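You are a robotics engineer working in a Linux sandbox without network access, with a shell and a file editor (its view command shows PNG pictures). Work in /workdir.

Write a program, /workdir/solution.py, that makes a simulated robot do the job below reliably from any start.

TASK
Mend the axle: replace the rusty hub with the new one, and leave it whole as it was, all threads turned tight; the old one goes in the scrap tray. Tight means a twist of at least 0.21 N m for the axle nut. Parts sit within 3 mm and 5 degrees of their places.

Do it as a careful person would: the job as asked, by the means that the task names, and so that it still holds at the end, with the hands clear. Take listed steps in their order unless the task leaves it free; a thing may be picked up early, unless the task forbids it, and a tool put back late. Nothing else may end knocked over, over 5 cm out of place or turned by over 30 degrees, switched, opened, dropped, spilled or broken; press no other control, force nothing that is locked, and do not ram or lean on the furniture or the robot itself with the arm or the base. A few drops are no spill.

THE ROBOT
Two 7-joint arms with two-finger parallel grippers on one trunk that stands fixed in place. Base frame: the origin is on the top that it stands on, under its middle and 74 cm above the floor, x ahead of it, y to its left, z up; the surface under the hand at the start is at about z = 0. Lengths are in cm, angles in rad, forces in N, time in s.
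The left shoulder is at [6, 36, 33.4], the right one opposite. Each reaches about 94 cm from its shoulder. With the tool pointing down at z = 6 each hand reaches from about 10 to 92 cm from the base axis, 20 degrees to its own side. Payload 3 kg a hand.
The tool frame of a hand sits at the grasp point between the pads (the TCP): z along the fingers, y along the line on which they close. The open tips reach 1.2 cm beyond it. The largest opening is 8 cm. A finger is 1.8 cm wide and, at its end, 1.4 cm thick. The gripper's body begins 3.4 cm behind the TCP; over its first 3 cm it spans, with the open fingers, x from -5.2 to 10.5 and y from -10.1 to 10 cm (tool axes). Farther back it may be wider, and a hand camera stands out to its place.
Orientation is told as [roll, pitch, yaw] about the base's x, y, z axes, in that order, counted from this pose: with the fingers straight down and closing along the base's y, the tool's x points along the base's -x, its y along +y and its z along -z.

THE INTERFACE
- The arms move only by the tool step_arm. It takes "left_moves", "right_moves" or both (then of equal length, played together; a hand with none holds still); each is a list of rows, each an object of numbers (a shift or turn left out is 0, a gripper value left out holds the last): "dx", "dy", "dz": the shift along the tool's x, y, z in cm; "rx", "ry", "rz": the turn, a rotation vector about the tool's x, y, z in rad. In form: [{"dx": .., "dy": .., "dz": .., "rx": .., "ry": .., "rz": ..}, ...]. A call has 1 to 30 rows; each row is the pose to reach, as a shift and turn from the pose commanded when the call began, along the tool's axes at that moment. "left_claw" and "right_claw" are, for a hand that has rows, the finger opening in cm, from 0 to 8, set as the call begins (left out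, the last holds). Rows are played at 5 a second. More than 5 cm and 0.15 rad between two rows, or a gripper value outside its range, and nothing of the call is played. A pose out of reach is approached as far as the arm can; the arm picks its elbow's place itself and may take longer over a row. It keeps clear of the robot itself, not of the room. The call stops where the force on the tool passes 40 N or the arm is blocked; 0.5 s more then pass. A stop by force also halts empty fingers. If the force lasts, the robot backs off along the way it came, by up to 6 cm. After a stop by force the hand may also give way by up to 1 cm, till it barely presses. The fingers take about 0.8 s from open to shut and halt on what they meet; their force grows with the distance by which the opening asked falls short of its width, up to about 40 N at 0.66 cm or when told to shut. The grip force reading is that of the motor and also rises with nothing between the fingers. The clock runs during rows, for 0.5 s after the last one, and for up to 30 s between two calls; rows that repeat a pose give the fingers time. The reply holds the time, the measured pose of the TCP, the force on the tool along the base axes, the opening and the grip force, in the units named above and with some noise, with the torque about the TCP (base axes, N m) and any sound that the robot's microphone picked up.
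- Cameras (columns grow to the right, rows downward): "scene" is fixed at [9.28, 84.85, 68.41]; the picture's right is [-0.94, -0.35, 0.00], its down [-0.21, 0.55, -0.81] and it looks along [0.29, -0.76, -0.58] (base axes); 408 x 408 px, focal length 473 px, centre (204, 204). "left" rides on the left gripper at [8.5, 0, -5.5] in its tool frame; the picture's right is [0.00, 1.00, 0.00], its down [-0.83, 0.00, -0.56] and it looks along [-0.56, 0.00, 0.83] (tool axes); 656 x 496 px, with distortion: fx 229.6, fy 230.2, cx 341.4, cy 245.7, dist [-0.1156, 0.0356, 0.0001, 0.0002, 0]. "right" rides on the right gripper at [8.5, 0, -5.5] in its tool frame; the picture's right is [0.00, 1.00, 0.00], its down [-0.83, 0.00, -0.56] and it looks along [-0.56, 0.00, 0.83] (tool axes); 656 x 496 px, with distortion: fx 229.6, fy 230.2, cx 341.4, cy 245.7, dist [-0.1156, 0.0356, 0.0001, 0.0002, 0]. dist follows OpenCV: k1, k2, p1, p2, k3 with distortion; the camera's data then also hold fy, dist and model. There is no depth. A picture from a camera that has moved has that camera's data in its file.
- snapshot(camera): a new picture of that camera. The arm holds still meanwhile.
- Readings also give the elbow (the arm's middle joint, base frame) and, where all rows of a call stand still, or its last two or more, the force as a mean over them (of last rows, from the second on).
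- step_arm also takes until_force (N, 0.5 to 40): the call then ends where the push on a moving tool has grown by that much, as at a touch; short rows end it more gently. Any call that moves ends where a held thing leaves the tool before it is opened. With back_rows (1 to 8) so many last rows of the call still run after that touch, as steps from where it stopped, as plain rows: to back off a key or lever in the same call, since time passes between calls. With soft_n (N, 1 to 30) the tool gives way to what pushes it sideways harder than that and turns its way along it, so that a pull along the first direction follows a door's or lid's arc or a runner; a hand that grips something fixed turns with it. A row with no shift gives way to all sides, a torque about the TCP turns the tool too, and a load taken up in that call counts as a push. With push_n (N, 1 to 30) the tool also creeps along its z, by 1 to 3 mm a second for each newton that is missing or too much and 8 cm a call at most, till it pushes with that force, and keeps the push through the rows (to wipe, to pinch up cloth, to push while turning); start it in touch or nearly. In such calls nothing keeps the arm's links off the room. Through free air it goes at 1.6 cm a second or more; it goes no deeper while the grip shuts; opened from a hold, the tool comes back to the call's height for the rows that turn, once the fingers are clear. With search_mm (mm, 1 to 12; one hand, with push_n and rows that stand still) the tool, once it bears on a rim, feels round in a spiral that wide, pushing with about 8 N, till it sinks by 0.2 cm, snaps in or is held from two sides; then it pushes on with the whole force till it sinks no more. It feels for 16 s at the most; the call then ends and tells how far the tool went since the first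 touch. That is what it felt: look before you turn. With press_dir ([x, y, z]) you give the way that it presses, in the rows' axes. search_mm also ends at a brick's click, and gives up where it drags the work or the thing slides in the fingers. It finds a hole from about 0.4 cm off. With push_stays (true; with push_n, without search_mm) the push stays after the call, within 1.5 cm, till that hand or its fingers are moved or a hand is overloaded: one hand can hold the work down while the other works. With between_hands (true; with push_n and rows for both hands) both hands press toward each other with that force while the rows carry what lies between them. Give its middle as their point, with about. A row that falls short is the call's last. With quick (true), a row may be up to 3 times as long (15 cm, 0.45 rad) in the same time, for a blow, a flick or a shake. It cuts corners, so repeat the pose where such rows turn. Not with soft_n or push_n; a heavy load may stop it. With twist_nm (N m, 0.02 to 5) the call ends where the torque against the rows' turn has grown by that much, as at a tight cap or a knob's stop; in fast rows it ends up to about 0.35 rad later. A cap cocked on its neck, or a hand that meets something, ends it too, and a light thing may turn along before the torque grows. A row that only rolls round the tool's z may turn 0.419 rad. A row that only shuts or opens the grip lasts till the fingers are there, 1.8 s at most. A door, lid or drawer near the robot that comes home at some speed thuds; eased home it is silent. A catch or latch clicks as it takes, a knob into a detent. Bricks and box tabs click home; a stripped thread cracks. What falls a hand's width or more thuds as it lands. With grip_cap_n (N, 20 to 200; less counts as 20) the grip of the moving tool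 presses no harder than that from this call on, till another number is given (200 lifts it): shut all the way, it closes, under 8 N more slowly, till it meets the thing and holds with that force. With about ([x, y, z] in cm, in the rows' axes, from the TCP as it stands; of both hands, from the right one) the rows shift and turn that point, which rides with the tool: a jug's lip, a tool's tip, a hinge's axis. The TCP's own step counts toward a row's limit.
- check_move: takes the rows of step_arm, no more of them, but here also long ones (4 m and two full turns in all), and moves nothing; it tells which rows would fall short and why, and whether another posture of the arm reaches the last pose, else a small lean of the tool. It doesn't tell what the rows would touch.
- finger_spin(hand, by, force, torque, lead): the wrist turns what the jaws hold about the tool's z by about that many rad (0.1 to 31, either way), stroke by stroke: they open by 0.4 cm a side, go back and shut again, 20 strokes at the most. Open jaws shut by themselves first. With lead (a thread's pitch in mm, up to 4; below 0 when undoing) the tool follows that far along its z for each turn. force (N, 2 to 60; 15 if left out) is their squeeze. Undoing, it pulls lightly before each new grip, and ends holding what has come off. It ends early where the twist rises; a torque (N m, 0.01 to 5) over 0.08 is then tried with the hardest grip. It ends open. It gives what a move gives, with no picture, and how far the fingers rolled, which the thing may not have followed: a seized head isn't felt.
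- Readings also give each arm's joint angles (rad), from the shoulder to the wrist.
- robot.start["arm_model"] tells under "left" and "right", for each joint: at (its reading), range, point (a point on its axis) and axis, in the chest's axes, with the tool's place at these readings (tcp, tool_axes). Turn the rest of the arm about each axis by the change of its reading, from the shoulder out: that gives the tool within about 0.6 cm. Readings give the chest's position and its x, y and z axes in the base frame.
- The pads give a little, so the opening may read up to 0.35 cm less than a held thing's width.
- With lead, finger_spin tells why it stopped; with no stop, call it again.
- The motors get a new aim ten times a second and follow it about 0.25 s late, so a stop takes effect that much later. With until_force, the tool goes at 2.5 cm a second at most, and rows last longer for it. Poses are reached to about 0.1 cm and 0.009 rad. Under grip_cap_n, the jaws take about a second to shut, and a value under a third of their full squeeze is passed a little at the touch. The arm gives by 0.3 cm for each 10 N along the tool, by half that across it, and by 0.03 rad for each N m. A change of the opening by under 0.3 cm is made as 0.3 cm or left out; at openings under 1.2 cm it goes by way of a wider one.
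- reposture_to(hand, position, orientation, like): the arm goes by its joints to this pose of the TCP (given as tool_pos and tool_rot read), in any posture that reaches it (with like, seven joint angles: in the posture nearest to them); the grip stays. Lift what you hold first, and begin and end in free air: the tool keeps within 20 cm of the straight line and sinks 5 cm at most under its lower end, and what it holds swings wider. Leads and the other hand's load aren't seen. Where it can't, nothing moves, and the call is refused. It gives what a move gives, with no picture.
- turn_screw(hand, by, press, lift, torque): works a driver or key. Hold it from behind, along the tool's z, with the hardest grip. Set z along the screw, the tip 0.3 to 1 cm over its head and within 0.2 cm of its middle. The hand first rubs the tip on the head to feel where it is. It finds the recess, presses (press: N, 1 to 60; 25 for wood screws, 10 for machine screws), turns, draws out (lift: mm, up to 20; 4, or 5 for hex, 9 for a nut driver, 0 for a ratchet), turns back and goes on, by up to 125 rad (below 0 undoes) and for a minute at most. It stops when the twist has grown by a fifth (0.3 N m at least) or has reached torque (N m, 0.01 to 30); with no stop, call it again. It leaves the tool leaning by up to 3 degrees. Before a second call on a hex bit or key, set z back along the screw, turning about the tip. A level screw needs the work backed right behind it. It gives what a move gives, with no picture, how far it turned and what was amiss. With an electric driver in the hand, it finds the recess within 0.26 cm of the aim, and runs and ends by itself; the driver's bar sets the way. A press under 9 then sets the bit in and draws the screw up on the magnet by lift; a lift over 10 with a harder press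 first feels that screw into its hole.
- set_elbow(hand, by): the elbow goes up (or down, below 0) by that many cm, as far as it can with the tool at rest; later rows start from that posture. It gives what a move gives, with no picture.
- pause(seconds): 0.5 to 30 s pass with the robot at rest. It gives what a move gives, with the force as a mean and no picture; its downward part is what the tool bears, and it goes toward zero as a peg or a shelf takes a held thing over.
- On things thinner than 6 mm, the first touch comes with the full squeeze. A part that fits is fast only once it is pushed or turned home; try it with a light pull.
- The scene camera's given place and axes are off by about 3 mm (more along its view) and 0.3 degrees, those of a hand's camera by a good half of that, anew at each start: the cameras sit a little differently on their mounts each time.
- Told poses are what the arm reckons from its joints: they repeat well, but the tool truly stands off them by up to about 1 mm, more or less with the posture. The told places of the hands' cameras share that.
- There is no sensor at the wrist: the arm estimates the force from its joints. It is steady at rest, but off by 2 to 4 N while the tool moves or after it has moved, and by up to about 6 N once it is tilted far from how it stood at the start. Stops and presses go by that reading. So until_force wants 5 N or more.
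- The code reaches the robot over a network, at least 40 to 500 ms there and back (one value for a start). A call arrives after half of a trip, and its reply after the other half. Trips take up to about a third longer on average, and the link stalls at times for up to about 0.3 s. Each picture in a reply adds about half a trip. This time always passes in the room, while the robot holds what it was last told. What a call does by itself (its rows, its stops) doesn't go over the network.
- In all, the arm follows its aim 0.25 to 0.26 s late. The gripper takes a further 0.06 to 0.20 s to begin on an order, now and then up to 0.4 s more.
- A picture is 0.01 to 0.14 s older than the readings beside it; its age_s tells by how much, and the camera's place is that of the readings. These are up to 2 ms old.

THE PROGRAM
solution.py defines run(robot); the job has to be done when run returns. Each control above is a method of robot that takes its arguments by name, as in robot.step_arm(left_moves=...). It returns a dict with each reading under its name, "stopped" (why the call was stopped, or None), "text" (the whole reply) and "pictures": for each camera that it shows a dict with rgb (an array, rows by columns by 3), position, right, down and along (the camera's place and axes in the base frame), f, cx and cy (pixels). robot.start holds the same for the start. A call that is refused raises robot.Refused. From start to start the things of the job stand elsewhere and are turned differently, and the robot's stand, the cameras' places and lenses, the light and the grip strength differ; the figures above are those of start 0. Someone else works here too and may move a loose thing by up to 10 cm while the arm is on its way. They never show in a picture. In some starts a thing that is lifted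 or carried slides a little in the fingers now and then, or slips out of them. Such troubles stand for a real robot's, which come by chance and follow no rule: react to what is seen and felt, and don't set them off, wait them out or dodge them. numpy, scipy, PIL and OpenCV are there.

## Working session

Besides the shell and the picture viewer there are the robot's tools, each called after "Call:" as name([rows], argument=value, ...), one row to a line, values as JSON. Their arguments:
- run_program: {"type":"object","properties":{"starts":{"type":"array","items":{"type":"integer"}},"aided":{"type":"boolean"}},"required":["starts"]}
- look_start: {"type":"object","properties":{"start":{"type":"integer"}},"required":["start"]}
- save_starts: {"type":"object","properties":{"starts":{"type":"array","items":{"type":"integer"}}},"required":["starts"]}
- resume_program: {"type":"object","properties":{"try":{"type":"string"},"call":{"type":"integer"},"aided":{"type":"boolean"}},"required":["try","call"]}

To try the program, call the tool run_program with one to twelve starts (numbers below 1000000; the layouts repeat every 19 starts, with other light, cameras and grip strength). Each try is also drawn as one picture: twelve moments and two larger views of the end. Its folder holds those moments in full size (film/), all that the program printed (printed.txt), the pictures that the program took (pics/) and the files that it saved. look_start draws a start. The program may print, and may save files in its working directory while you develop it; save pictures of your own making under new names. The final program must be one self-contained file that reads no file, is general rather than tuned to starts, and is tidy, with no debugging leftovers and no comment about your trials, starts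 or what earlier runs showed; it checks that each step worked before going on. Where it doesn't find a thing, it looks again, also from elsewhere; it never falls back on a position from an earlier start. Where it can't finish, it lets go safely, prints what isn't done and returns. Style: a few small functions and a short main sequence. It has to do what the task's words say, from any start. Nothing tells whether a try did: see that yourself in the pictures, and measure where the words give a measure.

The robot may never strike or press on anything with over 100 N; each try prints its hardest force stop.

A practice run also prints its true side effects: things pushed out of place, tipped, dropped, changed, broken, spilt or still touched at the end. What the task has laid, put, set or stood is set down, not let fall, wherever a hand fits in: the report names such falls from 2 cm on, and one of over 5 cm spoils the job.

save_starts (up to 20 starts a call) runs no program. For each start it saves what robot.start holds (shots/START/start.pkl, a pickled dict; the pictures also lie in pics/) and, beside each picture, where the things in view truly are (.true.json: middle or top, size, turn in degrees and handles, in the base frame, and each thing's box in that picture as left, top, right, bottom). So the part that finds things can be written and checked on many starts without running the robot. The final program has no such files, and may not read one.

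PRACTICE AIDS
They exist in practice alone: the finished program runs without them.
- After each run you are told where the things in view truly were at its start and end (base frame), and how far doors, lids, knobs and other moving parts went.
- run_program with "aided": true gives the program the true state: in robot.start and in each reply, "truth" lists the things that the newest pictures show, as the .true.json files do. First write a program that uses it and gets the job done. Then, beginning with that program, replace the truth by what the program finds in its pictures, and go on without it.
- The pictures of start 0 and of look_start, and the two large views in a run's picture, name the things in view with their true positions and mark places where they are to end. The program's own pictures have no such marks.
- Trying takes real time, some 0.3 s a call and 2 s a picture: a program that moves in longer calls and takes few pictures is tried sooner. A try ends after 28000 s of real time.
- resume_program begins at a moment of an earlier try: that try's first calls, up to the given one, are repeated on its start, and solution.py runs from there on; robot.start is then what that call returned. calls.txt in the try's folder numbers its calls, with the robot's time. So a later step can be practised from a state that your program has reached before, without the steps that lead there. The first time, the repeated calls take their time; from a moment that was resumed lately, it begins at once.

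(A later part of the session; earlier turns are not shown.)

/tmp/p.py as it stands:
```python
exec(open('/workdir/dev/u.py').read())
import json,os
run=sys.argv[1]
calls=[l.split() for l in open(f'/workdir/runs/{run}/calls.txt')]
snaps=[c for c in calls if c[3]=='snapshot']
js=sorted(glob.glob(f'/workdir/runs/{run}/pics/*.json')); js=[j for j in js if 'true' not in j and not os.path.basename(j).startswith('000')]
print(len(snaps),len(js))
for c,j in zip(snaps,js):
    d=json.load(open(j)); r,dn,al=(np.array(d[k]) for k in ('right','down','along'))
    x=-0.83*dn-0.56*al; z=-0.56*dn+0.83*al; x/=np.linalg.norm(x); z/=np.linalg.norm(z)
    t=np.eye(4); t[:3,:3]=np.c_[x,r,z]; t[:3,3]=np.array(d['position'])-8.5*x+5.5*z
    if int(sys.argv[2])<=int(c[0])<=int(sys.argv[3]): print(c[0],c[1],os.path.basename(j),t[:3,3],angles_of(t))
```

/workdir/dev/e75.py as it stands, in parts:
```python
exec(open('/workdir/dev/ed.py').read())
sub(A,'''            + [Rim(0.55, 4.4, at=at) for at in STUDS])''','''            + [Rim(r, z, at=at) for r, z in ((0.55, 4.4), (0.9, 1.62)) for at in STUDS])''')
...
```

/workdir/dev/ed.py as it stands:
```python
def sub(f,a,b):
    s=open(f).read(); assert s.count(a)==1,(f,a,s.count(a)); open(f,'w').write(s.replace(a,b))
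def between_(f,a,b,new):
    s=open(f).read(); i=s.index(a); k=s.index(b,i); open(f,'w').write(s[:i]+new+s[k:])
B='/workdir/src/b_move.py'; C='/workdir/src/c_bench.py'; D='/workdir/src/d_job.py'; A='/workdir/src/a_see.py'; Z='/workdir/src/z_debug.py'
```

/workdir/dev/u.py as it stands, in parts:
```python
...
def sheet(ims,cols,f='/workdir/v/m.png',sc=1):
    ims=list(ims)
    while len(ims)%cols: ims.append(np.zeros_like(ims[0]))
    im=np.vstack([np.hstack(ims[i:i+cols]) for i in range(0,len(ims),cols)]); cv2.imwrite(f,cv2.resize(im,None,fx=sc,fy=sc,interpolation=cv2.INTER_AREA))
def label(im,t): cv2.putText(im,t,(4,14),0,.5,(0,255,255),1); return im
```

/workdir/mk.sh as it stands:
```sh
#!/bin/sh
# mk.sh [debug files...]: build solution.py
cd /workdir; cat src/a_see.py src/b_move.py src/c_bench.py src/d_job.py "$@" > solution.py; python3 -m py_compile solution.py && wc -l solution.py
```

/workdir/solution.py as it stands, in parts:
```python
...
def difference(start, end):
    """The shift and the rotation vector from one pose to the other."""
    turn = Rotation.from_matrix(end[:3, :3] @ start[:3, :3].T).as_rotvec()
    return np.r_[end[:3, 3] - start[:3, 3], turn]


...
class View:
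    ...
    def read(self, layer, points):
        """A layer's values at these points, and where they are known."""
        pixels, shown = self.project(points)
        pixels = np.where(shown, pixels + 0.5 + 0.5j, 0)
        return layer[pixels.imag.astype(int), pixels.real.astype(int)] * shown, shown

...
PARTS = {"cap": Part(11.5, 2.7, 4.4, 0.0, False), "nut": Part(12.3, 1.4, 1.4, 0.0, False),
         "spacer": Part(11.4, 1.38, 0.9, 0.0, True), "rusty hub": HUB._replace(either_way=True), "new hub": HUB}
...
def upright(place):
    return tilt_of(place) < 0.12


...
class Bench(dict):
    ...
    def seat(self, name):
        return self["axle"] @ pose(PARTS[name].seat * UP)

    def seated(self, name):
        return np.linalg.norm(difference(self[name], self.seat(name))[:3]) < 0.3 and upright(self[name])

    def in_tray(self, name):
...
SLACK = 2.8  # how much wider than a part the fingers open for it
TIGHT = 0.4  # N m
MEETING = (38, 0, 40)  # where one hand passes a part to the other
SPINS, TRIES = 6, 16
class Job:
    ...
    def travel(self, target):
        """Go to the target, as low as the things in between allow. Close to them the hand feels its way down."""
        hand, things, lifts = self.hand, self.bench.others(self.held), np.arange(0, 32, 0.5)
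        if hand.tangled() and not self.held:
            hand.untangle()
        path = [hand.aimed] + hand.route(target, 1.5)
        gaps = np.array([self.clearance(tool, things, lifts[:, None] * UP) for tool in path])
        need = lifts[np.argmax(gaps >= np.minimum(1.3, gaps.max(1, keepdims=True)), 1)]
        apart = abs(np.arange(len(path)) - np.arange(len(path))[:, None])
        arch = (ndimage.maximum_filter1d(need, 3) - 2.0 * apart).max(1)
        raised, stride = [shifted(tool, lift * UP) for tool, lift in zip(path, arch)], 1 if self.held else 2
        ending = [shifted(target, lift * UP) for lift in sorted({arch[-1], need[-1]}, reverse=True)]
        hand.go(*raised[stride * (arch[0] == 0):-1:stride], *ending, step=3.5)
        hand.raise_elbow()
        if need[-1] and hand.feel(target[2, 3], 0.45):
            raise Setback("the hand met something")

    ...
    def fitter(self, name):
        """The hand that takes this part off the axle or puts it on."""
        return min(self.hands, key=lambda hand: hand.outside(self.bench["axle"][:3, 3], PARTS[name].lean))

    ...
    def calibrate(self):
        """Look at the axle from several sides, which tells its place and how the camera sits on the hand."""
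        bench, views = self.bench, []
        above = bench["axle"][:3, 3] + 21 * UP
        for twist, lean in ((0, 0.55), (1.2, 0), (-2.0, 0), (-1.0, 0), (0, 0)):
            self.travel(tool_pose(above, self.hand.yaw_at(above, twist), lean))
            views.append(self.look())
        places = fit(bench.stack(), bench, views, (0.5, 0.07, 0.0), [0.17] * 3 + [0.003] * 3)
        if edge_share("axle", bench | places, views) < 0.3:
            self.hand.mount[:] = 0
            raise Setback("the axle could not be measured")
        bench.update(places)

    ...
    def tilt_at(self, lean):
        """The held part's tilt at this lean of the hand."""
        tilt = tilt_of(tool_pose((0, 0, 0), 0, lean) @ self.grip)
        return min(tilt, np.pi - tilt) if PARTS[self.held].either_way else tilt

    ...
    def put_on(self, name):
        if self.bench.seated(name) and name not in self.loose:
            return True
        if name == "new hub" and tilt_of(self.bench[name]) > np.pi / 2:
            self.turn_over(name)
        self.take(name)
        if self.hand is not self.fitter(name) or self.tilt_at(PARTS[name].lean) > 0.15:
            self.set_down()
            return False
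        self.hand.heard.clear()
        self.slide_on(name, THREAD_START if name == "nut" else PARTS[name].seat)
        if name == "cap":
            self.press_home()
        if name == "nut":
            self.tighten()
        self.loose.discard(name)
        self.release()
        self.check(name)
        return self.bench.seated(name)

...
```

```bash
cd /workdir && python - <<'E'
exec(open('/workdir/dev/ed.py').read())
sub(D,"(0.5, 0.07, 0.0), [0.17] * 3 + [0.003] * 3)","(0.5, 0.07, 0.0), [0.17] * 3 + [0.003] * 3, (9, 6, 4, 2.5, 1.5, 1.5))")
sub(C,'''        return np.linalg.norm(difference(self[name], self.seat(name))[:3]) < 0.3 and upright(self[name])
''','''        """Whether a part is down on its seat. Pictures tend to show rounded edges a little low."""
        x, y, z = difference(self.seat(name), self[name])[:3]
        return np.hypot(x, y) < 0.25 and -0.55 < z < 0.28 and upright(self[name])
''')
sub(D,'''TIGHT = 0.4  # N m
''','''CRUISE = 7.5  # at this height the fingers pass over any loose part, wherever it may have got to
TIGHT = 0.4  # N m
''')
sub(D,'''        need = lifts[np.argmax(gaps >= np.minimum(1.3, gaps.max(1, keepdims=True)), 1)]
''','''        need = lifts[np.argmax(gaps >= np.minimum(1.3, gaps.max(1, keepdims=True)), 1)]
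        need = np.maximum(need, [CRUISE - tool[2, 3] for tool in path])
''')
E
./mk.sh && awk 'length>120' solution.py | wc -l && grep -n "def travel" -A18 solution.py
```

```text
1413 solution.py
0
934:    def travel(self, target):
935-        """Go to the target, as low as the things in between allow. Close to them the hand feels its way down."""
936-        hand, things, lifts = self.hand, self.bench.others(self.held), np.arange(0, 32, 0.5)
937-        if hand.tangled() and not self.held:
938-            hand.untangle()
939-        path = [hand.aimed] + hand.route(target, 1.5)
940-        gaps = np.array([self.clearance(tool, things, lifts[:, None] * UP) for tool in path])
941-        need = lifts[np.argmax(gaps >= np.minimum(1.3, gaps.max(1, keepdims=True)), 1)]
942-        need = np.maximum(need, [CRUISE - tool[2, 3] for tool in path])
943-        apart = abs(np.arange(len(path)) - np.arange(len(path))[:, None])
944-        arch = (ndimage.maximum_filter1d(need, 3) - 2.0 * apart).max(1)
945-        raised, stride = [shifted(tool, lift * UP) for tool, lift in zip(path, arch)], 1 if self.held else 2
946-        ending = [shifted(target, lift * UP) for lift in sorted({arch[-1], need[-1]}, reverse=True)]
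947-        hand.go(*raised[stride * (arch[0] == 0):-1:stride], *ending, step=3.5)
948-        hand.raise_elbow()
949-        if need[-1] and hand.feel(target[2, 3], 0.45):
950-            raise Setback("the hand met something")
951-
952-    def choose(self, poses, least, ignore=(), above=0.0, merits=repeat(0)):
```

```bash
cd /workdir && sed -i 's/np.hypot(x, y) < 0.25 and -0.55 < z < 0.28/np.hypot(x, y) < 0.3 and -0.55 < z < 0.28/' src/c_bench.py && ./mk.sh && rm -rf src_v10 && cp -r src src_v10 && grep -c "debug\|pickle\|open(" solution.py; md5sum solution.py
```

```text
1413 solution.py
0
b14369a426a8a1cb0f375a4199827bd4  solution.py
```

Call:
run_program(starts=[220,224,225,226,227,228,229,230,231,232,233,234], aided=false)

```text
start 220: the program ran to its end; ended at 763 s after 229 calls; force stops 0; side effects: none; picture: runs/050_start220/film.png
truly, at the start (base frame, cm): new hub middle [32.0, 32.1, 2.6], turned 7.0 degrees; dust cap middle [35.0, 14.0, 13.7], turned -90.0 degrees; rusty hub middle [35.0, 14.0, 8.8], turned -90.0 degrees; scrap tray top [24.1, -15.2, 0.4], turned -120.0 degrees; wheel hub leaflet middle [58.5, 48.4, 13.3], turned -89.0 degrees; rust loosener can middle [68.0, -29.0, 11.0], turned -110.0 degrees; brake cleaner can middle [69.0, -38.0, 9.8], turned -78.0 degrees
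truly, at the end (base frame, cm): new hub middle [35.0, 14.0, 8.8], turned 88.0 degrees; dust cap middle [35.0, 14.0, 13.7], turned -56.0 degrees; rusty hub middle [24.1, -15.1, 3.0], turned -147.0 degrees; scrap tray top [24.1, -15.2, 0.4], turned -120.0 degrees; scrap tray middle [24.1, -15.2, 1.8], turned -120.0 degrees; wheel hub leaflet middle [58.5, 48.4, 13.3], turned -89.0 degrees
The axle is mended.

start 224: the program ran to its end; ended at 832 s after 262 calls; force stops 0; side effects: none; picture: runs/050_start224/film.png
truly, at the start (base frame, cm): new hub middle [29.9, 24.9, 2.6], turned 113.0 degrees; dust cap middle [35.0, 4.0, 13.7], turned -90.0 degrees; rusty hub middle [35.0, 4.0, 8.8], turned -90.0 degrees; scrap tray top [41.9, -22.8, 0.4], turned -127.0 degrees; rust loosener can middle [68.0, -39.0, 11.0], turned -110.0 degrees; wheel hub leaflet middle [54.7, 22.3, 13.3], turned -93.0 degrees; brake cleaner can middle [69.0, -48.0, 9.8], turned -78.0 degrees; oil bottle middle [68.0, -69.0, 11.2], turned -82.0 degrees
truly, at the end (base frame, cm): new hub middle [35.0, 4.0, 8.8], turned 91.0 degrees; dust cap middle [35.0, 4.0, 13.7], turned -78.0 degrees; rusty hub middle [41.9, -22.8, 3.0], turned -145.0 degrees; scrap tray top [41.9, -22.8, 0.4], turned -127.0 degrees; wheel hub leaflet middle [54.7, 22.3, 13.3], turned -93.0 degrees; scrap tray middle [41.9, -22.8, 1.8], turned -127.0 degrees
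nut: it is no longer there
The axle is mended.

start 225: the program ran to its end; ended at 735 s after 209 calls; force stops 0; side effects: none; picture: runs/050_start225/film.png
truly, at the start (base frame, cm): new hub middle [34.7, 38.3, 2.6], turned -39.0 degrees; dust cap middle [35.0, 9.0, 13.7], turned -90.0 degrees; rusty hub middle [35.0, 9.0, 8.8], turned -90.0 degrees; scrap tray top [40.1, -19.0, 0.4], turned -91.0 degrees; wheel hub leaflet middle [60.8, 41.8, 13.3], turned -98.0 degrees; rust loosener can middle [68.0, -34.0, 11.0], turned -110.0 degrees; scrap tray middle [40.1, -19.0, 1.8], turned -91.0 degrees
truly, at the end (base frame, cm): new hub middle [35.0, 9.0, 8.8], turned -92.0 degrees; dust cap middle [35.0, 9.0, 13.7], turned -102.0 degrees; rusty hub middle [40.0, -19.0, 3.0], turned -80.0 degrees; scrap tray top [40.1, -19.0, 0.4], turned -91.0 degrees; scrap tray middle [40.1, -19.0, 1.8], turned -91.0 degrees
The axle is mended.

start 226: the program ran to its end; ended at 717 s after 209 calls; force stops 0; side effects: none; picture: runs/050_start226/film.png
truly, at the start (base frame, cm): new hub middle [25.5, 31.3, 2.6], turned -37.0 degrees; dust cap middle [35.0, 4.0, 13.7], turned -90.0 degrees; rusty hub middle [35.0, 4.0, 8.8], turned -90.0 degrees; scrap tray top [48.2, -14.6, 0.4], turned -129.0 degrees; rust loosener can middle [68.0, -39.0, 11.0], turned -110.0 degrees; brake cleaner can middle [69.0, -48.0, 9.8], turned -78.0 degrees; wheel hub leaflet middle [59.6, 24.0, 13.3], turned -96.0 degrees; oil bottle middle [68.0, -69.0, 11.2], turned -82.0 degrees; scrap tray middle [48.2, -14.6, 1.8], turned -129.0 degrees
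truly, at the end (base frame, cm): new hub middle [35.0, 4.0, 8.8], turned -92.0 degrees; dust cap middle [35.0, 4.0, 13.7], turned -102.0 degrees; rusty hub middle [48.2, -14.5, 3.0], turned -124.0 degrees; scrap tray top [48.2, -14.6, 0.4], turned -129.0 degrees; scrap tray middle [48.2, -14.6, 1.8], turned -129.0 degrees; wheel hub leaflet middle [59.6, 24.0, 13.3], turned -96.0 degrees
The axle is mended.

start 227: the program ran to its end; ended at 1071 s after 252 calls; force stops 0; side effects: none; picture: runs/050_start227/film.png
truly, at the start (base frame, cm): new hub middle [11.1, 19.0, 2.6], turned -7.0 degrees; dust cap middle [30.0, 4.0, 13.7], turned -90.0 degrees; rusty hub middle [30.0, 4.0, 8.8], turned -90.0 degrees; scrap tray top [38.4, -17.6, 0.4], turned -87.0 degrees; wheel hub leaflet middle [52.6, 18.4, 13.3], turned -76.0 degrees; rust loosener can middle [63.0, -39.0, 11.0], turned -110.0 degrees
truly, at the end (base frame, cm): new hub middle [30.0, 4.0, 8.8], turned -92.0 degrees; dust cap middle [30.0, 4.0, 13.7], turned -78.0 degrees; rusty hub middle [38.3, -17.4, 3.0], turned -123.0 degrees; scrap tray top [38.5, -17.6, 0.4], turned -88.0 degrees; wheel hub leaflet middle [52.6, 18.4, 13.3], turned -76.0 degrees; scrap tray middle [38.5, -17.6, 1.8], turned -88.0 degrees
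The axle is mended.

start 228: the program ran to its end; ended at 726 s after 212 calls; force stops 0; side effects: none; picture: runs/050_start228/film.png
truly, at the start (base frame, cm): new hub middle [38.3, 37.5, 2.6], turned 101.0 degrees; dust cap middle [35.0, 14.0, 13.7], turned -90.0 degrees; rusty hub middle [35.0, 14.0, 8.8], turned -90.0 degrees; scrap tray top [26.4, -10.0, 0.4], turned -105.0 degrees; wheel hub leaflet middle [62.7, 27.0, 13.3], turned -88.0 degrees; rust loosener can middle [68.0, -29.0, 11.0], turned -110.0 degrees
truly, at the end (base frame, cm): new hub middle [35.0, 14.0, 8.8], turned 88.0 degrees; dust cap middle [35.0, 14.0, 13.7], turned -79.0 degrees; rusty hub middle [26.4, -10.0, 3.0], turned -79.0 degrees; scrap tray top [26.4, -10.0, 0.4], turned -105.0 degrees; wheel hub leaflet middle [62.7, 27.0, 13.3], turned -88.0 degrees; scrap tray middle [26.4, -10.0, 1.8], turned -105.0 degrees
The axle is mended.

start 229: the program ran to its end; ended at 795 s after 232 calls; force stops 0; side effects: none; picture: runs/050_start229/film.png
truly, at the start (base frame, cm): new hub middle [26.6, 41.8, 2.6], turned -60.0 degrees; dust cap middle [30.0, 9.0, 13.7], turned -90.0 degrees; rusty hub middle [30.0, 9.0, 8.8], turned -90.0 degrees; wheel hub leaflet middle [52.1, 39.7, 13.3], turned -86.0 degrees
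truly, at the end (base frame, cm): new hub middle [30.0, 9.0, 8.8], turned -89.0 degrees; dust cap middle [30.0, 9.0, 13.7], turned -101.0 degrees; rusty hub middle [19.2, -15.3, 3.0], turned -34.0 degrees; scrap tray top [19.1, -15.2, 0.4], turned -118.0 degrees; scrap tray middle [19.1, -15.2, 1.8], turned -118.0 degrees; wheel hub leaflet middle [52.1, 39.7, 13.3], turned -86.0 degrees
The axle is mended.

start 230: the program ran to its end; ended at 688 s after 204 calls; force stops 0; side effects: none; picture: runs/050_start230/film.png
truly, at the start (base frame, cm): new hub middle [39.6, 33.0, 2.6], turned -24.0 degrees; dust cap middle [35.0, 9.0, 13.7], turned -90.0 degrees; rusty hub middle [35.0, 9.0, 8.8], turned -90.0 degrees; scrap tray top [42.3, -19.9, 0.4], turned -56.0 degrees; wheel hub leaflet middle [62.2, 38.3, 13.3], turned -91.0 degrees; scrap tray middle [42.3, -19.9, 1.8], turned -56.0 degrees
truly, at the end (base frame, cm): new hub middle [35.0, 9.0, 8.8], turned -3.0 degrees; dust cap middle [35.0, 9.0, 13.7], turned -79.0 degrees; rusty hub middle [42.5, -20.0, 3.0], turned -146.0 degrees; scrap tray top [42.3, -19.9, 0.4], turned -56.0 degrees; scrap tray middle [42.3, -19.9, 1.8], turned -56.0 degrees; wheel hub leaflet middle [62.2, 38.3, 13.3], turned -91.0 degrees
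The axle is mended.

start 231: the program ran to its end; ended at 798 s after 215 calls; force stops 0; side effects: none; picture: runs/050_start231/film.png
truly, at the start (base frame, cm): new hub middle [24.3, 32.6, 2.6], turned -122.0 degrees; dust cap middle [30.0, 9.0, 13.7], turned -90.0 degrees; rusty hub middle [30.0, 9.0, 8.8], turned -90.0 degrees; scrap tray top [41.4, -12.5, 0.4], turned -96.0 degrees; wheel hub leaflet middle [52.3, 32.8, 13.3], turned -85.0 degrees; rust loosener can middle [63.0, -34.0, 11.0], turned -110.0 degrees; scrap tray middle [41.4, -12.5, 1.8], turned -96.0 degrees
truly, at the end (base frame, cm): new hub middle [30.0, 9.0, 8.8], turned -178.0 degrees; dust cap middle [30.0, 9.0, 13.7], turned -79.0 degrees; rusty hub middle [41.4, -12.5, 3.0], turned -72.0 degrees; scrap tray top [41.4, -12.5, 0.4], turned -96.0 degrees; scrap tray middle [41.4, -12.5, 1.8], turned -96.0 degrees; wheel hub leaflet middle [52.3, 32.8, 13.3], turned -85.0 degrees
The axle is mended.

start 232: the program ran to its end; ended at 773 s after 211 calls; force stops 0; side effects: none; picture: runs/050_start232/film.png
truly, at the start (base frame, cm): new hub middle [38.5, 22.7, 2.6], turned 46.0 degrees; dust cap middle [35.0, 4.0, 13.7], turned -90.0 degrees; rusty hub middle [35.0, 4.0, 8.8], turned -90.0 degrees; scrap tray top [31.2, -23.7, 0.4], turned -57.0 degrees; rust loosener can middle [68.0, -39.0, 11.0], turned -110.0 degrees; brake cleaner can middle [69.0, -48.0, 9.8], turned -78.0 degrees; wheel hub leaflet middle [59.4, 27.6, 13.3], turned -88.0 degrees; oil bottle middle [68.0, -69.0, 11.2], turned -82.0 degrees
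truly, at the end (base frame, cm): new hub middle [35.0, 4.0, 8.8], turned 88.0 degrees; dust cap middle [35.0, 4.0, 13.7], turned -102.0 degrees; rusty hub middle [31.2, -23.7, 3.0], turned 11.0 degrees; scrap tray top [31.2, -23.7, 0.4], turned -57.0 degrees; scrap tray middle [31.2, -23.7, 1.8], turned -57.0 degrees; wheel hub leaflet middle [59.4, 27.6, 13.3], turned -88.0 degrees
The axle is mended.

start 233: the program ran to its end; ended at 828 s after 237 calls; force stops 0; side effects: none; picture: runs/050_start233/film.png
truly, at the start (base frame, cm): new hub middle [44.6, 18.3, 2.6], turned -105.0 degrees; dust cap middle [27.6, 6.4, 13.7], turned -135.0 degrees; rusty hub middle [27.6, 6.4, 8.8], turned -135.0 degrees; scrap tray top [24.2, -17.2, 0.4], turned -100.0 degrees; wheel hub leaflet middle [63.6, 4.7, 13.3], turned -133.0 degrees; washer fluid pitcher middle [40.3, 58.7, 7.5], turned -130.0 degrees
truly, at the end (base frame, cm): new hub middle [27.6, 6.4, 8.8], turned -44.0 degrees; dust cap middle [27.6, 6.4, 13.7], turned -152.0 degrees; rusty hub middle [24.2, -17.1, 3.0], turned -148.0 degrees; scrap tray top [24.2, -17.2, 0.4], turned -100.0 degrees; scrap tray middle [24.2, -17.2, 1.8], turned -100.0 degrees; wheel hub leaflet middle [63.6, 4.7, 13.3], turned -133.0 degrees; rust loosener can middle [20.5, -47.4, 11.0], turned -155.0 degrees; brake cleaner can middle [14.9, -54.4, 9.8], turned -123.0 degrees
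The axle is mended.

start 234: the program ran to its end; ended at 743 s after 227 calls; force stops 0; side effects: none; picture: runs/050_start234/film.png
truly, at the start (base frame, cm): new hub middle [35.5, 29.2, 2.6], turned -89.0 degrees; dust cap middle [30.0, 9.0, 13.7], turned -90.0 degrees; rusty hub middle [30.0, 9.0, 8.8], turned -90.0 degrees; scrap tray top [25.2, -15.8, 0.4], turned -60.0 degrees; wheel hub leaflet middle [57.4, 33.7, 13.3], turned -96.0 degrees; rust loosener can middle [63.0, -34.0, 11.0], turned -110.0 degrees
truly, at the end (base frame, cm): new hub middle [30.0, 9.0, 8.8], turned -179.0 degrees; dust cap middle [30.0, 9.0, 13.7], turned -101.0 degrees; rusty hub middle [25.2, -15.8, 3.0], turned -57.0 degrees; scrap tray top [25.2, -15.8, 0.4], turned -60.0 degrees; scrap tray middle [25.2, -15.8, 1.8], turned -60.0 degrees; wheel hub leaflet middle [57.4, 33.7, 13.3], turned -96.0 degrees
The axle is mended.
```

```bash
cd /workdir && for r in runs/050_start*; do echo $(basename $r) $(grep spin $r/calls.txt | awk '{printf "%s ", $1}'); done; python /tmp/p.py 050_start227 150 260; cat > /tmp/nutsheet.py <<'E'
exec(open('/workdir/dev/u.py').read())
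import json,os
ims=[]
for run in sorted(glob.glob(f'/workdir/runs/{sys.argv[1]}_start*')):
    calls=[l.split() for l in open(run+'/calls.txt')]
    last=max(int(c[0]) for c in calls if c[3]=='finger_spin')
    snaps=[int(c[0]) for c in calls if c[3]=='snapshot']
    ps=[p for p in sorted(glob.glob(run+'/pics/*.png')) if not os.path.basename(p).startswith('000')]
    k=next(i for i,n in enumerate(snaps) if n>last)
    im=cv2.imread(ps[k])[190:350,261:421]; im=(255*(im/255.)**.7).astype(np.uint8)
    ims.append(label(cv2.resize(im,(400,400),interpolation=cv2.INTER_CUBIC),run[-3:]))
sheet(ims,4)
E
python /tmp/nutsheet.py 050
```

```text
050_start220 57 58 59 201 203 205
050_start224 56 57 58 234 236 238
050_start225 56 57 61 182 184 186
050_start226 57 58 62 180 182 184
050_start227 60 61 62 194 196 208 209 213 221 223 225
050_start228 59 60 64 184 186 188
050_start229 58 59 60 203 205 207
050_start230 55 56 57 176 178 180
050_start231 60 61 62 187 189 191
050_start232 56 57 61 183 185 187
050_start233 57 58 59 207 209 211
050_start234 55 56 57 198 200 202
50 50
150 463.0 175_left.json [29.91  4.06 18.57] [-1.61  0.65 -0.  ]
159 486.0 185_left.json [33.55 54.1   4.15] [-0.2  -0.    0.01]
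163 490.4 189_left.json [33.5  54.09  1.43] [-0.2 -0.  -0. ]
170 505.9 196_left.json [29.79  4.04 17.92] [-0.98 -0.   -0.  ]
175 514.2 202_left.json [29.84  4.08 18.77] [-0.98  0.01 -0.01]
181 524.4 208_left.json [ 24.06 -10.44   4.55] [-3.07  0.12 -0.01]
184 527.9 211_left.json [ 24.04 -10.45   1.64] [-3.08  0.12  0.  ]
191 538.7 219_left.json [29.89  3.99 18.09] [-0.86  0.12  0.  ]
199 687.4 229_left.json [30.01  3.69 18.87] [-1.39  0.11 -0.05]
203 690.4 233_left.json [29.93  4.15 18.43] [-1.38 -0.    0.  ]
206 694.6 236_left.json [29.83  4.14 14.01] [-1.41 -0.    0.  ]
218 855.9 250_left.json [29.93  4.   17.94] [-0.61 -0.    0.  ]
228 1023.5 262_left.json [29.79  4.04 18.62] [-2.79  0.02  0.  ]
234 1037.0 268_left.json [40.6  50.52  7.48] [-0.19 -0.    0.  ]
237 1041.2 271_left.json [40.65 50.53  2.69] [-0.19 -0.   -0.  ]
245 1057.2 280_left.json [29.96  4.05 19.2 ] [-0.98 -0.    0.  ]
251 1068.8 286_left.json [29.94  4.03 18.56] [-0.99 -0.02 -0.  ]
```

View /workdir/v/m.png

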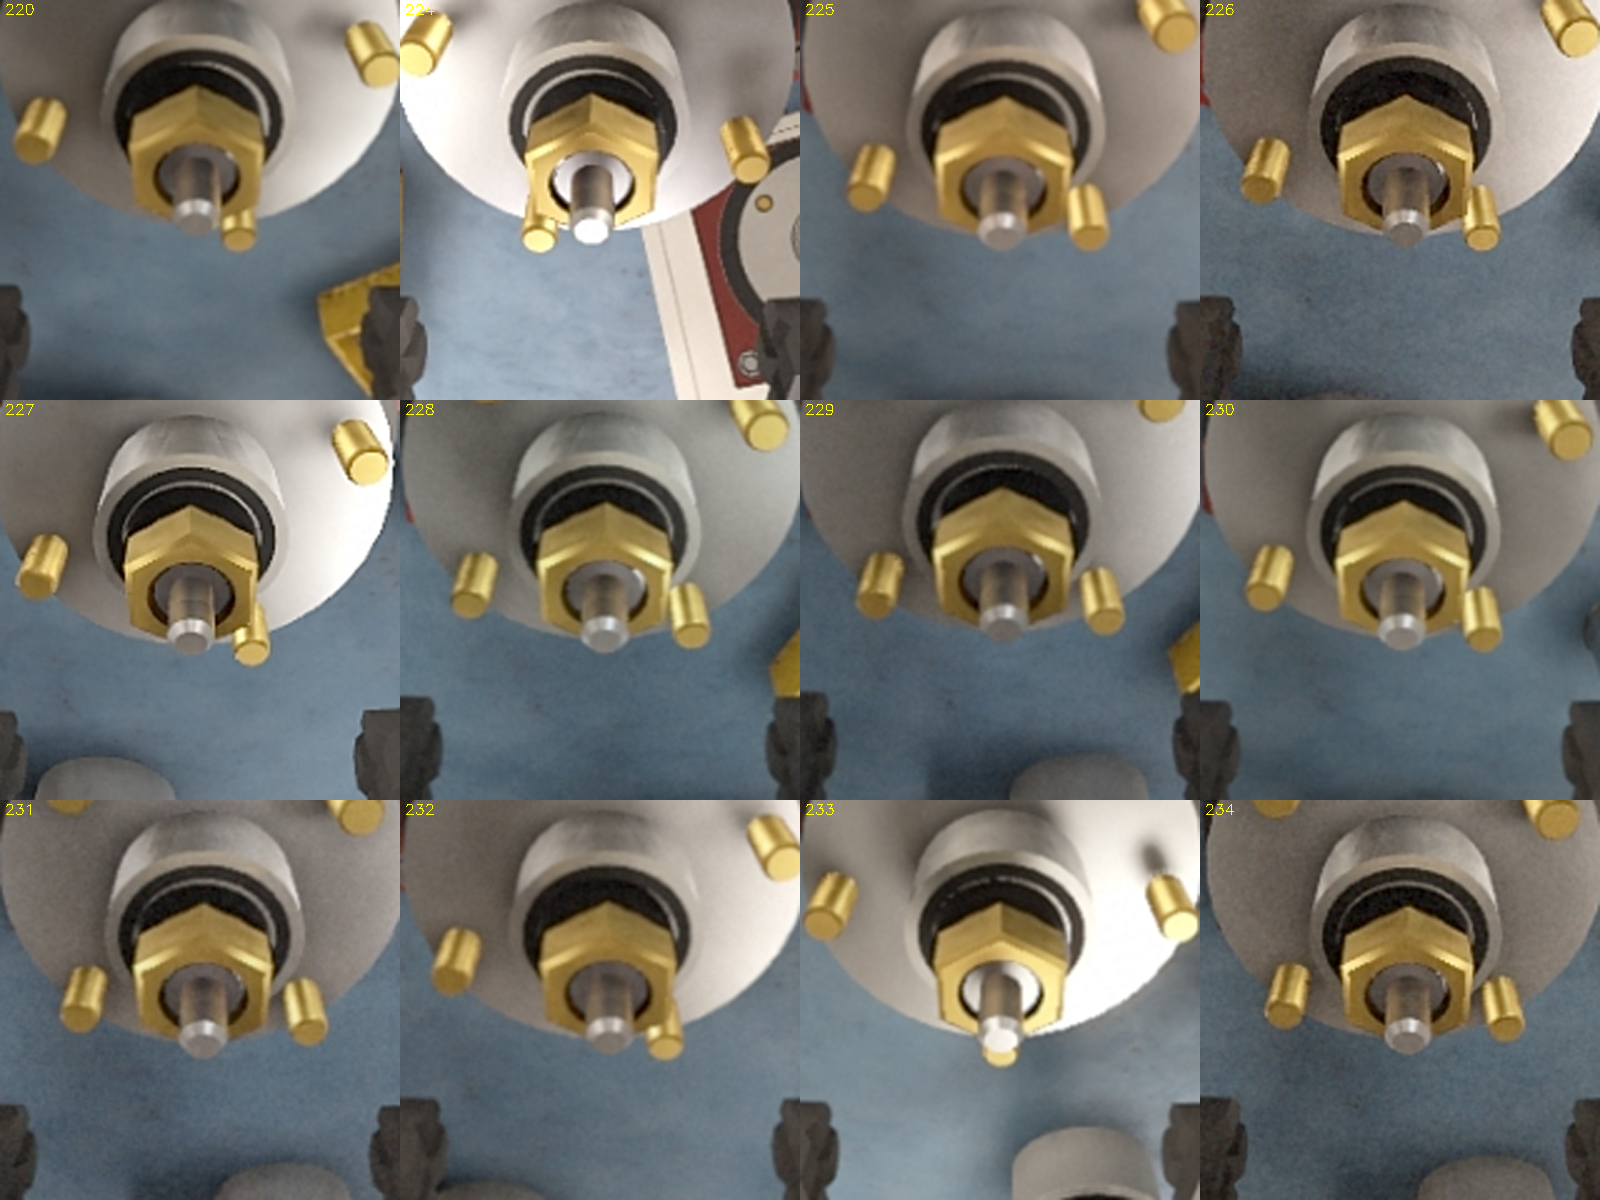

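```bash
cd /workdir && python - <<'E'
exec(open('/workdir/dev/ed.py').read())
sub(D,'''        if self.hand is not self.fitter(name) or self.tilt_at(PARTS[name].lean) > 0.15:
''','''        askew = self.tilt_at(PARTS[name].lean) > (0.07 if name == "nut" else 0.15)  # the nut is spun about the fingers
        if askew or self.hand is not self.fitter(name):
''')
sub(D,"  # the nut is spun about the fingers","  # the nut has to spin true")
E
./mk.sh && awk 'length>120' solution.py | wc -l && rm -rf src_v11 && cp -r src src_v11 && md5sum solution.py && grep -n "#" solution.py | grep -v "# ----"
```

```text
1414 solution.py
0
9af7ce710c2d00d636c17be1685dffa5  solution.py
94:# Solids and rims are round, or have so many sides; they may lie off the axis, or be longer at both ends along y.
255:    if name == "cap":  # its sides mirror the table
418:WRIST_MIDDLE = -0.785  # of the last joint's range
448:        self.mount = np.zeros(6)  # how far the camera sits off its told place
449:        self.white = np.median(robot.start["pictures"][side]["rgb"][450:, 150:500], (0, 1))  # the gripper's body
644:HUB = Part(seat=6.2, grip=4.75, height=5.2, lean=0.65, either_way=False)  # the lean keeps the palm off the axle
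649:LEANS = (-0.4, 0.9)  # as far as the hand can lean close to the table
898:CAMERA = (8.5, 0, -5.5)  # in the hand's frame
899:LOOK_LEAN = 0.6  # at this lean the camera looks straight down
900:LOOKOUTS = [(48, 45, 0.2), (50, 20, -0.3), (45, -12, -0.8), (26, 5, -1.0), (30, 30, -0.2)]  # x, y, yaw; left hand
901:SLACK = 2.8  # how much wider than a part the fingers open for it
902:CRUISE = 7.5  # at this height the fingers pass over any loose part, wherever it may have got to
903:TIGHT = 0.4  # N m
904:MEETING = (38, 0, 40)  # where one hand passes a part to the other
914:        self.hand, self.held, self.grip = self.hands[0], None, None  # grip: the held part's pose in the hand
915:        self.studs = 0.0  # how the old hub was turned on the axle
916:        self.loose = set()  # which of the nut and the cap have been undone
917:        self.missing = set()  # parts that a picture has shown to be gone from their place
918:        self.tried = []  # poses of the grasps that this step has tried
931:        gaps[(gaps < 0) & (radii > 0) & (radii < 1.3)] *= 3  # the fingers' balls have no room to spare
1369:        askew = self.tilt_at(PARTS[name].lean) > (0.07 if name == "nut" else 0.15)  # the nut has to spin true
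```

Call:
run_program(starts=[227,235,236,237,238,239,240,241,242,243,244,245], aided=false)

```text
start 227: the program ran to its end; ended at 1656 s after 658 calls; force stops 0; side effects: none; picture: runs/051_start227/film.png
truly, at the start (base frame, cm): new hub middle [11.1, 19.0, 2.6], turned -7.0 degrees; dust cap middle [30.0, 4.0, 13.7], turned -90.0 degrees; rusty hub middle [30.0, 4.0, 8.8], turned -90.0 degrees; scrap tray top [38.4, -17.6, 0.4], turned -87.0 degrees; wheel hub leaflet middle [52.6, 18.4, 13.3], turned -76.0 degrees; rust loosener can middle [63.0, -39.0, 11.0], turned -110.0 degrees
truly, at the end (base frame, cm): new hub middle [30.0, 4.0, 8.8], turned -93.0 degrees; dust cap middle [30.0, 4.0, 13.7], turned -78.0 degrees; rusty hub middle [37.0, -17.6, 3.0], turned -122.0 degrees; scrap tray top [37.4, -17.5, 0.4], turned -86.0 degrees; wheel hub leaflet middle [52.6, 18.4, 13.3], turned -76.0 degrees; scrap tray middle [37.4, -17.5, 1.8], turned -86.0 degrees
nut: the fingers met something
nut: the fingers met something
The axle is mended.

start 235: the program ran to its end; ended at 756 s after 234 calls; force stops 0; side effects: none; picture: runs/051_start235/film.png
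truly, at the start (base frame, cm): new hub middle [29.5, 34.3, 2.6], turned 39.0 degrees; dust cap middle [30.0, 9.0, 13.7], turned -90.0 degrees; rusty hub middle [30.0, 9.0, 8.8], turned -90.0 degrees; scrap tray top [35.9, -15.4, 0.4], turned -102.0 degrees; wheel hub leaflet middle [55.4, 32.7, 13.3], turned -94.0 degrees; rust loosener can middle [63.0, -34.0, 11.0], turned -110.0 degrees; scrap tray middle [35.9, -15.4, 1.8], turned -102.0 degrees
truly, at the end (base frame, cm): new hub middle [30.0, 9.0, 8.8], turned -2.0 degrees; dust cap middle [30.0, 9.0, 13.7], turned -79.0 degrees; rusty hub middle [36.0, -15.4, 3.0], turned -102.0 degrees; scrap tray top [35.9, -15.4, 0.4], turned -102.0 degrees; scrap tray middle [35.9, -15.4, 1.8], turned -102.0 degrees; wheel hub leaflet middle [55.4, 32.7, 13.3], turned -94.0 degrees
nut: it slipped out of the fingers
The axle is mended.

start 236: the program ran to its end; ended at 795 s after 250 calls; force stops 0; side effects: none; picture: runs/051_start236/film.png
truly, at the start (base frame, cm): new hub middle [17.5, 20.6, 2.6], turned 36.0 degrees; dust cap middle [35.0, 14.0, 13.7], turned -90.0 degrees; rusty hub middle [35.0, 14.0, 8.8], turned -90.0 degrees; scrap tray top [32.5, -15.8, 0.4], turned -91.0 degrees; rust loosener can middle [68.0, -29.0, 11.0], turned -110.0 degrees; brake cleaner can middle [69.0, -38.0, 9.8], turned -78.0 degrees; wheel hub leaflet middle [61.5, 40.9, 13.3], turned -83.0 degrees
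truly, at the end (base frame, cm): new hub middle [35.0, 14.0, 8.8], turned 88.0 degrees; dust cap middle [35.0, 14.0, 13.7], turned -16.0 degrees; rusty hub middle [32.5, -15.9, 3.0], turned -147.0 degrees; scrap tray top [32.5, -15.8, 0.4], turned -91.0 degrees; scrap tray middle [32.5, -15.8, 1.8], turned -91.0 degrees; wheel hub leaflet middle [61.5, 40.9, 13.3], turned -83.0 degrees
spacer: it is no longer there
The axle is mended.

start 237: the program ran to its end; ended at 1182 s after 425 calls; force stops 0; side effects: none; picture: runs/051_start237/film.png
truly, at the start (base frame, cm): new hub middle [33.5, 40.9, 2.6], turned 100.0 degrees; dust cap middle [30.0, 19.0, 13.7], turned -90.0 degrees; rusty hub middle [30.0, 19.0, 8.8], turned -90.0 degrees; wheel hub leaflet middle [56.3, 30.8, 13.3], turned -89.0 degrees; rust loosener can middle [63.0, -24.0, 11.0], turned -110.0 degrees
truly, at the end (base frame, cm): new hub middle [30.0, 19.0, 8.8], turned 88.0 degrees; dust cap middle [30.0, 19.0, 13.7], turned -101.0 degrees; wheel hub leaflet middle [56.3, 30.8, 13.3], turned -89.0 degrees; scrap tray middle [19.9, -10.1, 1.8], turned -121.0 degrees
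new hub: the hand cannot get to its place
new hub: it slipped out of the fingers
new hub: it slipped out of the fingers
nut: it slipped out of the fingers
nut: it slipped out of the fingers
The axle is mended.

start 238: the program ran to its end; ended at 847 s after 250 calls; force stops 0; side effects: none; picture: runs/051_start238/film.png
truly, at the start (base frame, cm): new hub middle [15.7, 11.3, 2.6], turned 114.0 degrees; dust cap middle [35.0, 4.0, 13.7], turned -90.0 degrees; rusty hub middle [35.0, 4.0, 8.8], turned -90.0 degrees; scrap tray top [27.1, -25.7, 0.4], turned -72.0 degrees; rust loosener can middle [68.0, -39.0, 11.0], turned -110.0 degrees; brake cleaner can middle [69.0, -48.0, 9.8], turned -78.0 degrees; wheel hub leaflet middle [53.1, 39.7, 13.3], turned -76.0 degrees; oil bottle middle [68.0, -69.0, 11.2], turned -82.0 degrees
truly, at the end (base frame, cm): new hub middle [35.0, 4.0, 8.8], turned 91.0 degrees; dust cap middle [35.0, 4.0, 13.7], turned -102.0 degrees; rusty hub middle [27.2, -25.7, 3.0], turned -11.0 degrees; scrap tray top [27.1, -25.7, 0.4], turned -72.0 degrees; scrap tray middle [27.1, -25.7, 1.8], turned -72.0 degrees; wheel hub leaflet middle [53.1, 39.7, 13.3], turned -76.0 degrees
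spacer: it is no longer there
The axle is mended.

start 239: the program ran to its end; ended at 688 s after 266 calls; force stops 0; side effects: wh spacer on the floor; picture: runs/051_start239/film.png
truly, at the start (base frame, cm): new hub middle [32.0, 32.1, 2.6], turned 7.0 degrees; dust cap middle [35.0, 14.0, 13.7], turned -90.0 degrees; rusty hub middle [35.0, 14.0, 8.8], turned -90.0 degrees; rust loosener can middle [68.0, -29.0, 11.0], turned -110.0 degrees; wheel hub leaflet middle [58.5, 48.4, 13.3], turned -89.0 degrees; brake cleaner can middle [69.0, -38.0, 9.8], turned -78.0 degrees
truly, at the end (base frame, cm): new hub middle [32.0, 32.1, 2.6], turned 7.0 degrees; axle nut middle [50.4, -13.7, 0.7], turned -64.0 degrees; dust cap middle [48.4, 0.0, 2.2], turned -79.0 degrees; rusty hub middle [35.0, 14.0, 8.8], turned -90.0 degrees; scrap tray top [24.1, -15.2, 0.4], turned -120.0 degrees
spacer: it slipped out of the fingers
Stopped: the spacer was not found. Not done: take_off spacer, scrap rusty hub, put_on new hub, put_on spacer, put_on nut, put_on cap

start 240: the program ran to its end; ended at 1329 s after 513 calls; force stops 0; side effects: none; picture: runs/051_start240/film.png
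truly, at the start (base frame, cm): new hub middle [38.2, 48.4, 2.6], turned 155.0 degrees; dust cap middle [35.0, 14.0, 13.7], turned -90.0 degrees; rusty hub middle [35.0, 14.0, 8.8], turned -90.0 degrees; scrap tray top [22.5, -9.5, 0.4], turned -84.0 degrees; wheel hub leaflet middle [60.0, 42.1, 13.3], turned -92.0 degrees
truly, at the end (base frame, cm): new hub middle [47.5, 29.6, 2.6], turned -60.0 degrees; thrust spacer middle [54.9, -11.5, 0.5], turned -56.0 degrees; axle nut middle [45.4, -13.2, 0.7], turned -86.0 degrees; dust cap middle [48.4, -0.1, 2.2], turned -79.0 degrees; rusty hub middle [22.5, -9.6, 3.0], turned -56.0 degrees; scrap tray top [22.5, -9.5, 0.4], turned -84.0 degrees
new hub: it slipped out of the fingers
new hub: it slipped out of the fingers
new hub: no hand can get at it
new hub: no hand can get at it
new hub: no hand can get at it
new hub: no hand can get at it
new hub: no hand can get at it
new hub: no hand can get at it
new hub: no hand can get at it
new hub: no hand can get at it
new hub: no hand can get at it
new hub: no hand can get at it
new hub: no hand can get at it
new hub: no hand can get at it
new hub: no hand can get at it
new hub: no hand can get at it
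Stopped: it did not work in several tries. Not done: put_on new hub, put_on spacer, put_on nut, put_on cap

start 241: the program ran to its end; ended at 1096 s after 368 calls; force stops 0; side effects: none; picture: runs/051_start241/film.png
truly, at the start (base frame, cm): new hub middle [28.2, 31.8, 2.6], turned 18.0 degrees; dust cap middle [35.0, 9.0, 13.7], turned -90.0 degrees; rusty hub middle [35.0, 9.0, 8.8], turned -90.0 degrees; scrap tray top [23.8, -14.3, 0.4], turned -68.0 degrees; rust loosener can middle [68.0, -34.0, 11.0], turned -110.0 degrees; wheel hub leaflet middle [56.0, 25.6, 13.3], turned -84.0 degrees; scrap tray middle [23.8, -14.3, 1.8], turned -68.0 degrees; brake cleaner can middle [69.0, -43.0, 9.8], turned -78.0 degrees
truly, at the end (base frame, cm): new hub middle [35.0, 9.0, 8.8], turned 88.0 degrees; dust cap middle [35.0, 9.0, 13.7], turned -79.0 degrees; rusty hub middle [24.0, -14.3, 3.0], turned -56.0 degrees; wheel hub leaflet middle [58.9, 25.6, 13.3], turned -87.0 degrees; scrap tray middle [23.8, -14.3, 1.8], turned -68.0 degrees
new hub: it slipped out of the fingers
spacer: it slipped out of the fingers
The axle is mended.

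start 242: the program ran to its end; ended at 767 s after 228 calls; force stops 1, the hardest at 40 N; side effects: none; picture: runs/051_start242/film.png
truly, at the start (base frame, cm): new hub middle [38.1, 27.4, 2.6], turned 88.0 degrees; dust cap middle [35.0, 9.0, 13.7], turned -90.0 degrees; rusty hub middle [35.0, 9.0, 8.8], turned -90.0 degrees; scrap tray top [31.8, -19.7, 0.4], turned -77.0 degrees; wheel hub leaflet middle [57.0, 28.6, 13.3], turned -91.0 degrees; rust loosener can middle [68.0, -34.0, 11.0], turned -110.0 degrees
truly, at the end (base frame, cm): new hub middle [35.0, 9.0, 8.8], turned 89.0 degrees; dust cap middle [35.0, 9.0, 13.7], turned -79.0 degrees; rusty hub middle [31.8, -19.7, 3.0], turned -11.0 degrees; scrap tray top [31.8, -19.7, 0.4], turned -77.0 degrees; wheel hub leaflet middle [57.0, 28.6, 13.3], turned -91.0 degrees; scrap tray middle [31.8, -19.7, 1.8], turned -77.0 degrees
The axle is mended.

start 243: the program ran to its end; ended at 780 s after 218 calls; force stops 0; side effects: none; picture: runs/051_start243/film.png
truly, at the start (base frame, cm): new hub middle [29.9, 24.9, 2.6], turned 113.0 degrees; dust cap middle [35.0, 4.0, 13.7], turned -90.0 degrees; rusty hub middle [35.0, 4.0, 8.8], turned -90.0 degrees; scrap tray top [41.9, -22.8, 0.4], turned -127.0 degrees; rust loosener can middle [68.0, -39.0, 11.0], turned -110.0 degrees; brake cleaner can middle [69.0, -48.0, 9.8], turned -78.0 degrees; wheel hub leaflet middle [54.7, 22.3, 13.3], turned -93.0 degrees; oil bottle middle [68.0, -69.0, 11.2], turned -82.0 degrees
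truly, at the end (base frame, cm): new hub middle [35.0, 4.0, 8.8], turned 91.0 degrees; dust cap middle [35.0, 4.0, 13.7], turned -61.0 degrees; rusty hub middle [42.0, -22.6, 3.0], turned -147.0 degrees; scrap tray top [41.9, -22.8, 0.4], turned -127.0 degrees; wheel hub leaflet middle [54.7, 22.3, 13.3], turned -93.0 degrees; scrap tray middle [41.9, -22.8, 1.8], turned -127.0 degrees
The axle is mended.

start 244: the program ran to its end; ended at 785 s after 209 calls; force stops 0; side effects: none; picture: runs/051_start244/film.png
truly, at the start (base frame, cm): new hub middle [34.7, 38.3, 2.6], turned -39.0 degrees; dust cap middle [35.0, 9.0, 13.7], turned -90.0 degrees; rusty hub middle [35.0, 9.0, 8.8], turned -90.0 degrees; scrap tray top [40.1, -19.0, 0.4], turned -91.0 degrees; wheel hub leaflet middle [60.8, 41.8, 13.3], turned -98.0 degrees
truly, at the end (base frame, cm): new hub middle [35.0, 9.0, 8.8], turned -92.0 degrees; dust cap middle [35.0, 9.0, 13.7], turned -102.0 degrees; rusty hub middle [40.2, -18.8, 3.0], turned -79.0 degrees; scrap tray top [40.1, -19.0, 0.4], turned -91.0 degrees; scrap tray middle [40.1, -19.0, 1.8], turned -91.0 degrees; wheel hub leaflet middle [60.8, 41.8, 13.3], turned -98.0 degrees
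The axle is mended.

start 245: the program ran to its end; ended at 756 s after 207 calls; force stops 0; side effects: none; picture: runs/051_start245/film.png
truly, at the start (base frame, cm): new hub middle [25.5, 31.3, 2.6], turned -37.0 degrees; dust cap middle [35.0, 4.0, 13.7], turned -90.0 degrees; rusty hub middle [35.0, 4.0, 8.8], turned -90.0 degrees; scrap tray top [48.2, -14.6, 0.4], turned -129.0 degrees; rust loosener can middle [68.0, -39.0, 11.0], turned -110.0 degrees; brake cleaner can middle [69.0, -48.0, 9.8], turned -78.0 degrees; wheel hub leaflet middle [59.6, 24.0, 13.3], turned -96.0 degrees; oil bottle middle [68.0, -69.0, 11.2], turned -82.0 degrees
truly, at the end (base frame, cm): new hub middle [35.0, 4.0, 8.8], turned -91.0 degrees; dust cap middle [35.0, 4.0, 13.7], turned -79.0 degrees; rusty hub middle [48.3, -14.5, 3.0], turned -123.0 degrees; scrap tray top [48.2, -14.6, 0.4], turned -129.0 degrees; scrap tray middle [48.2, -14.6, 1.8], turned -129.0 degrees; wheel hub leaflet middle [59.6, 24.0, 13.3], turned -96.0 degrees
The axle is mended.
```

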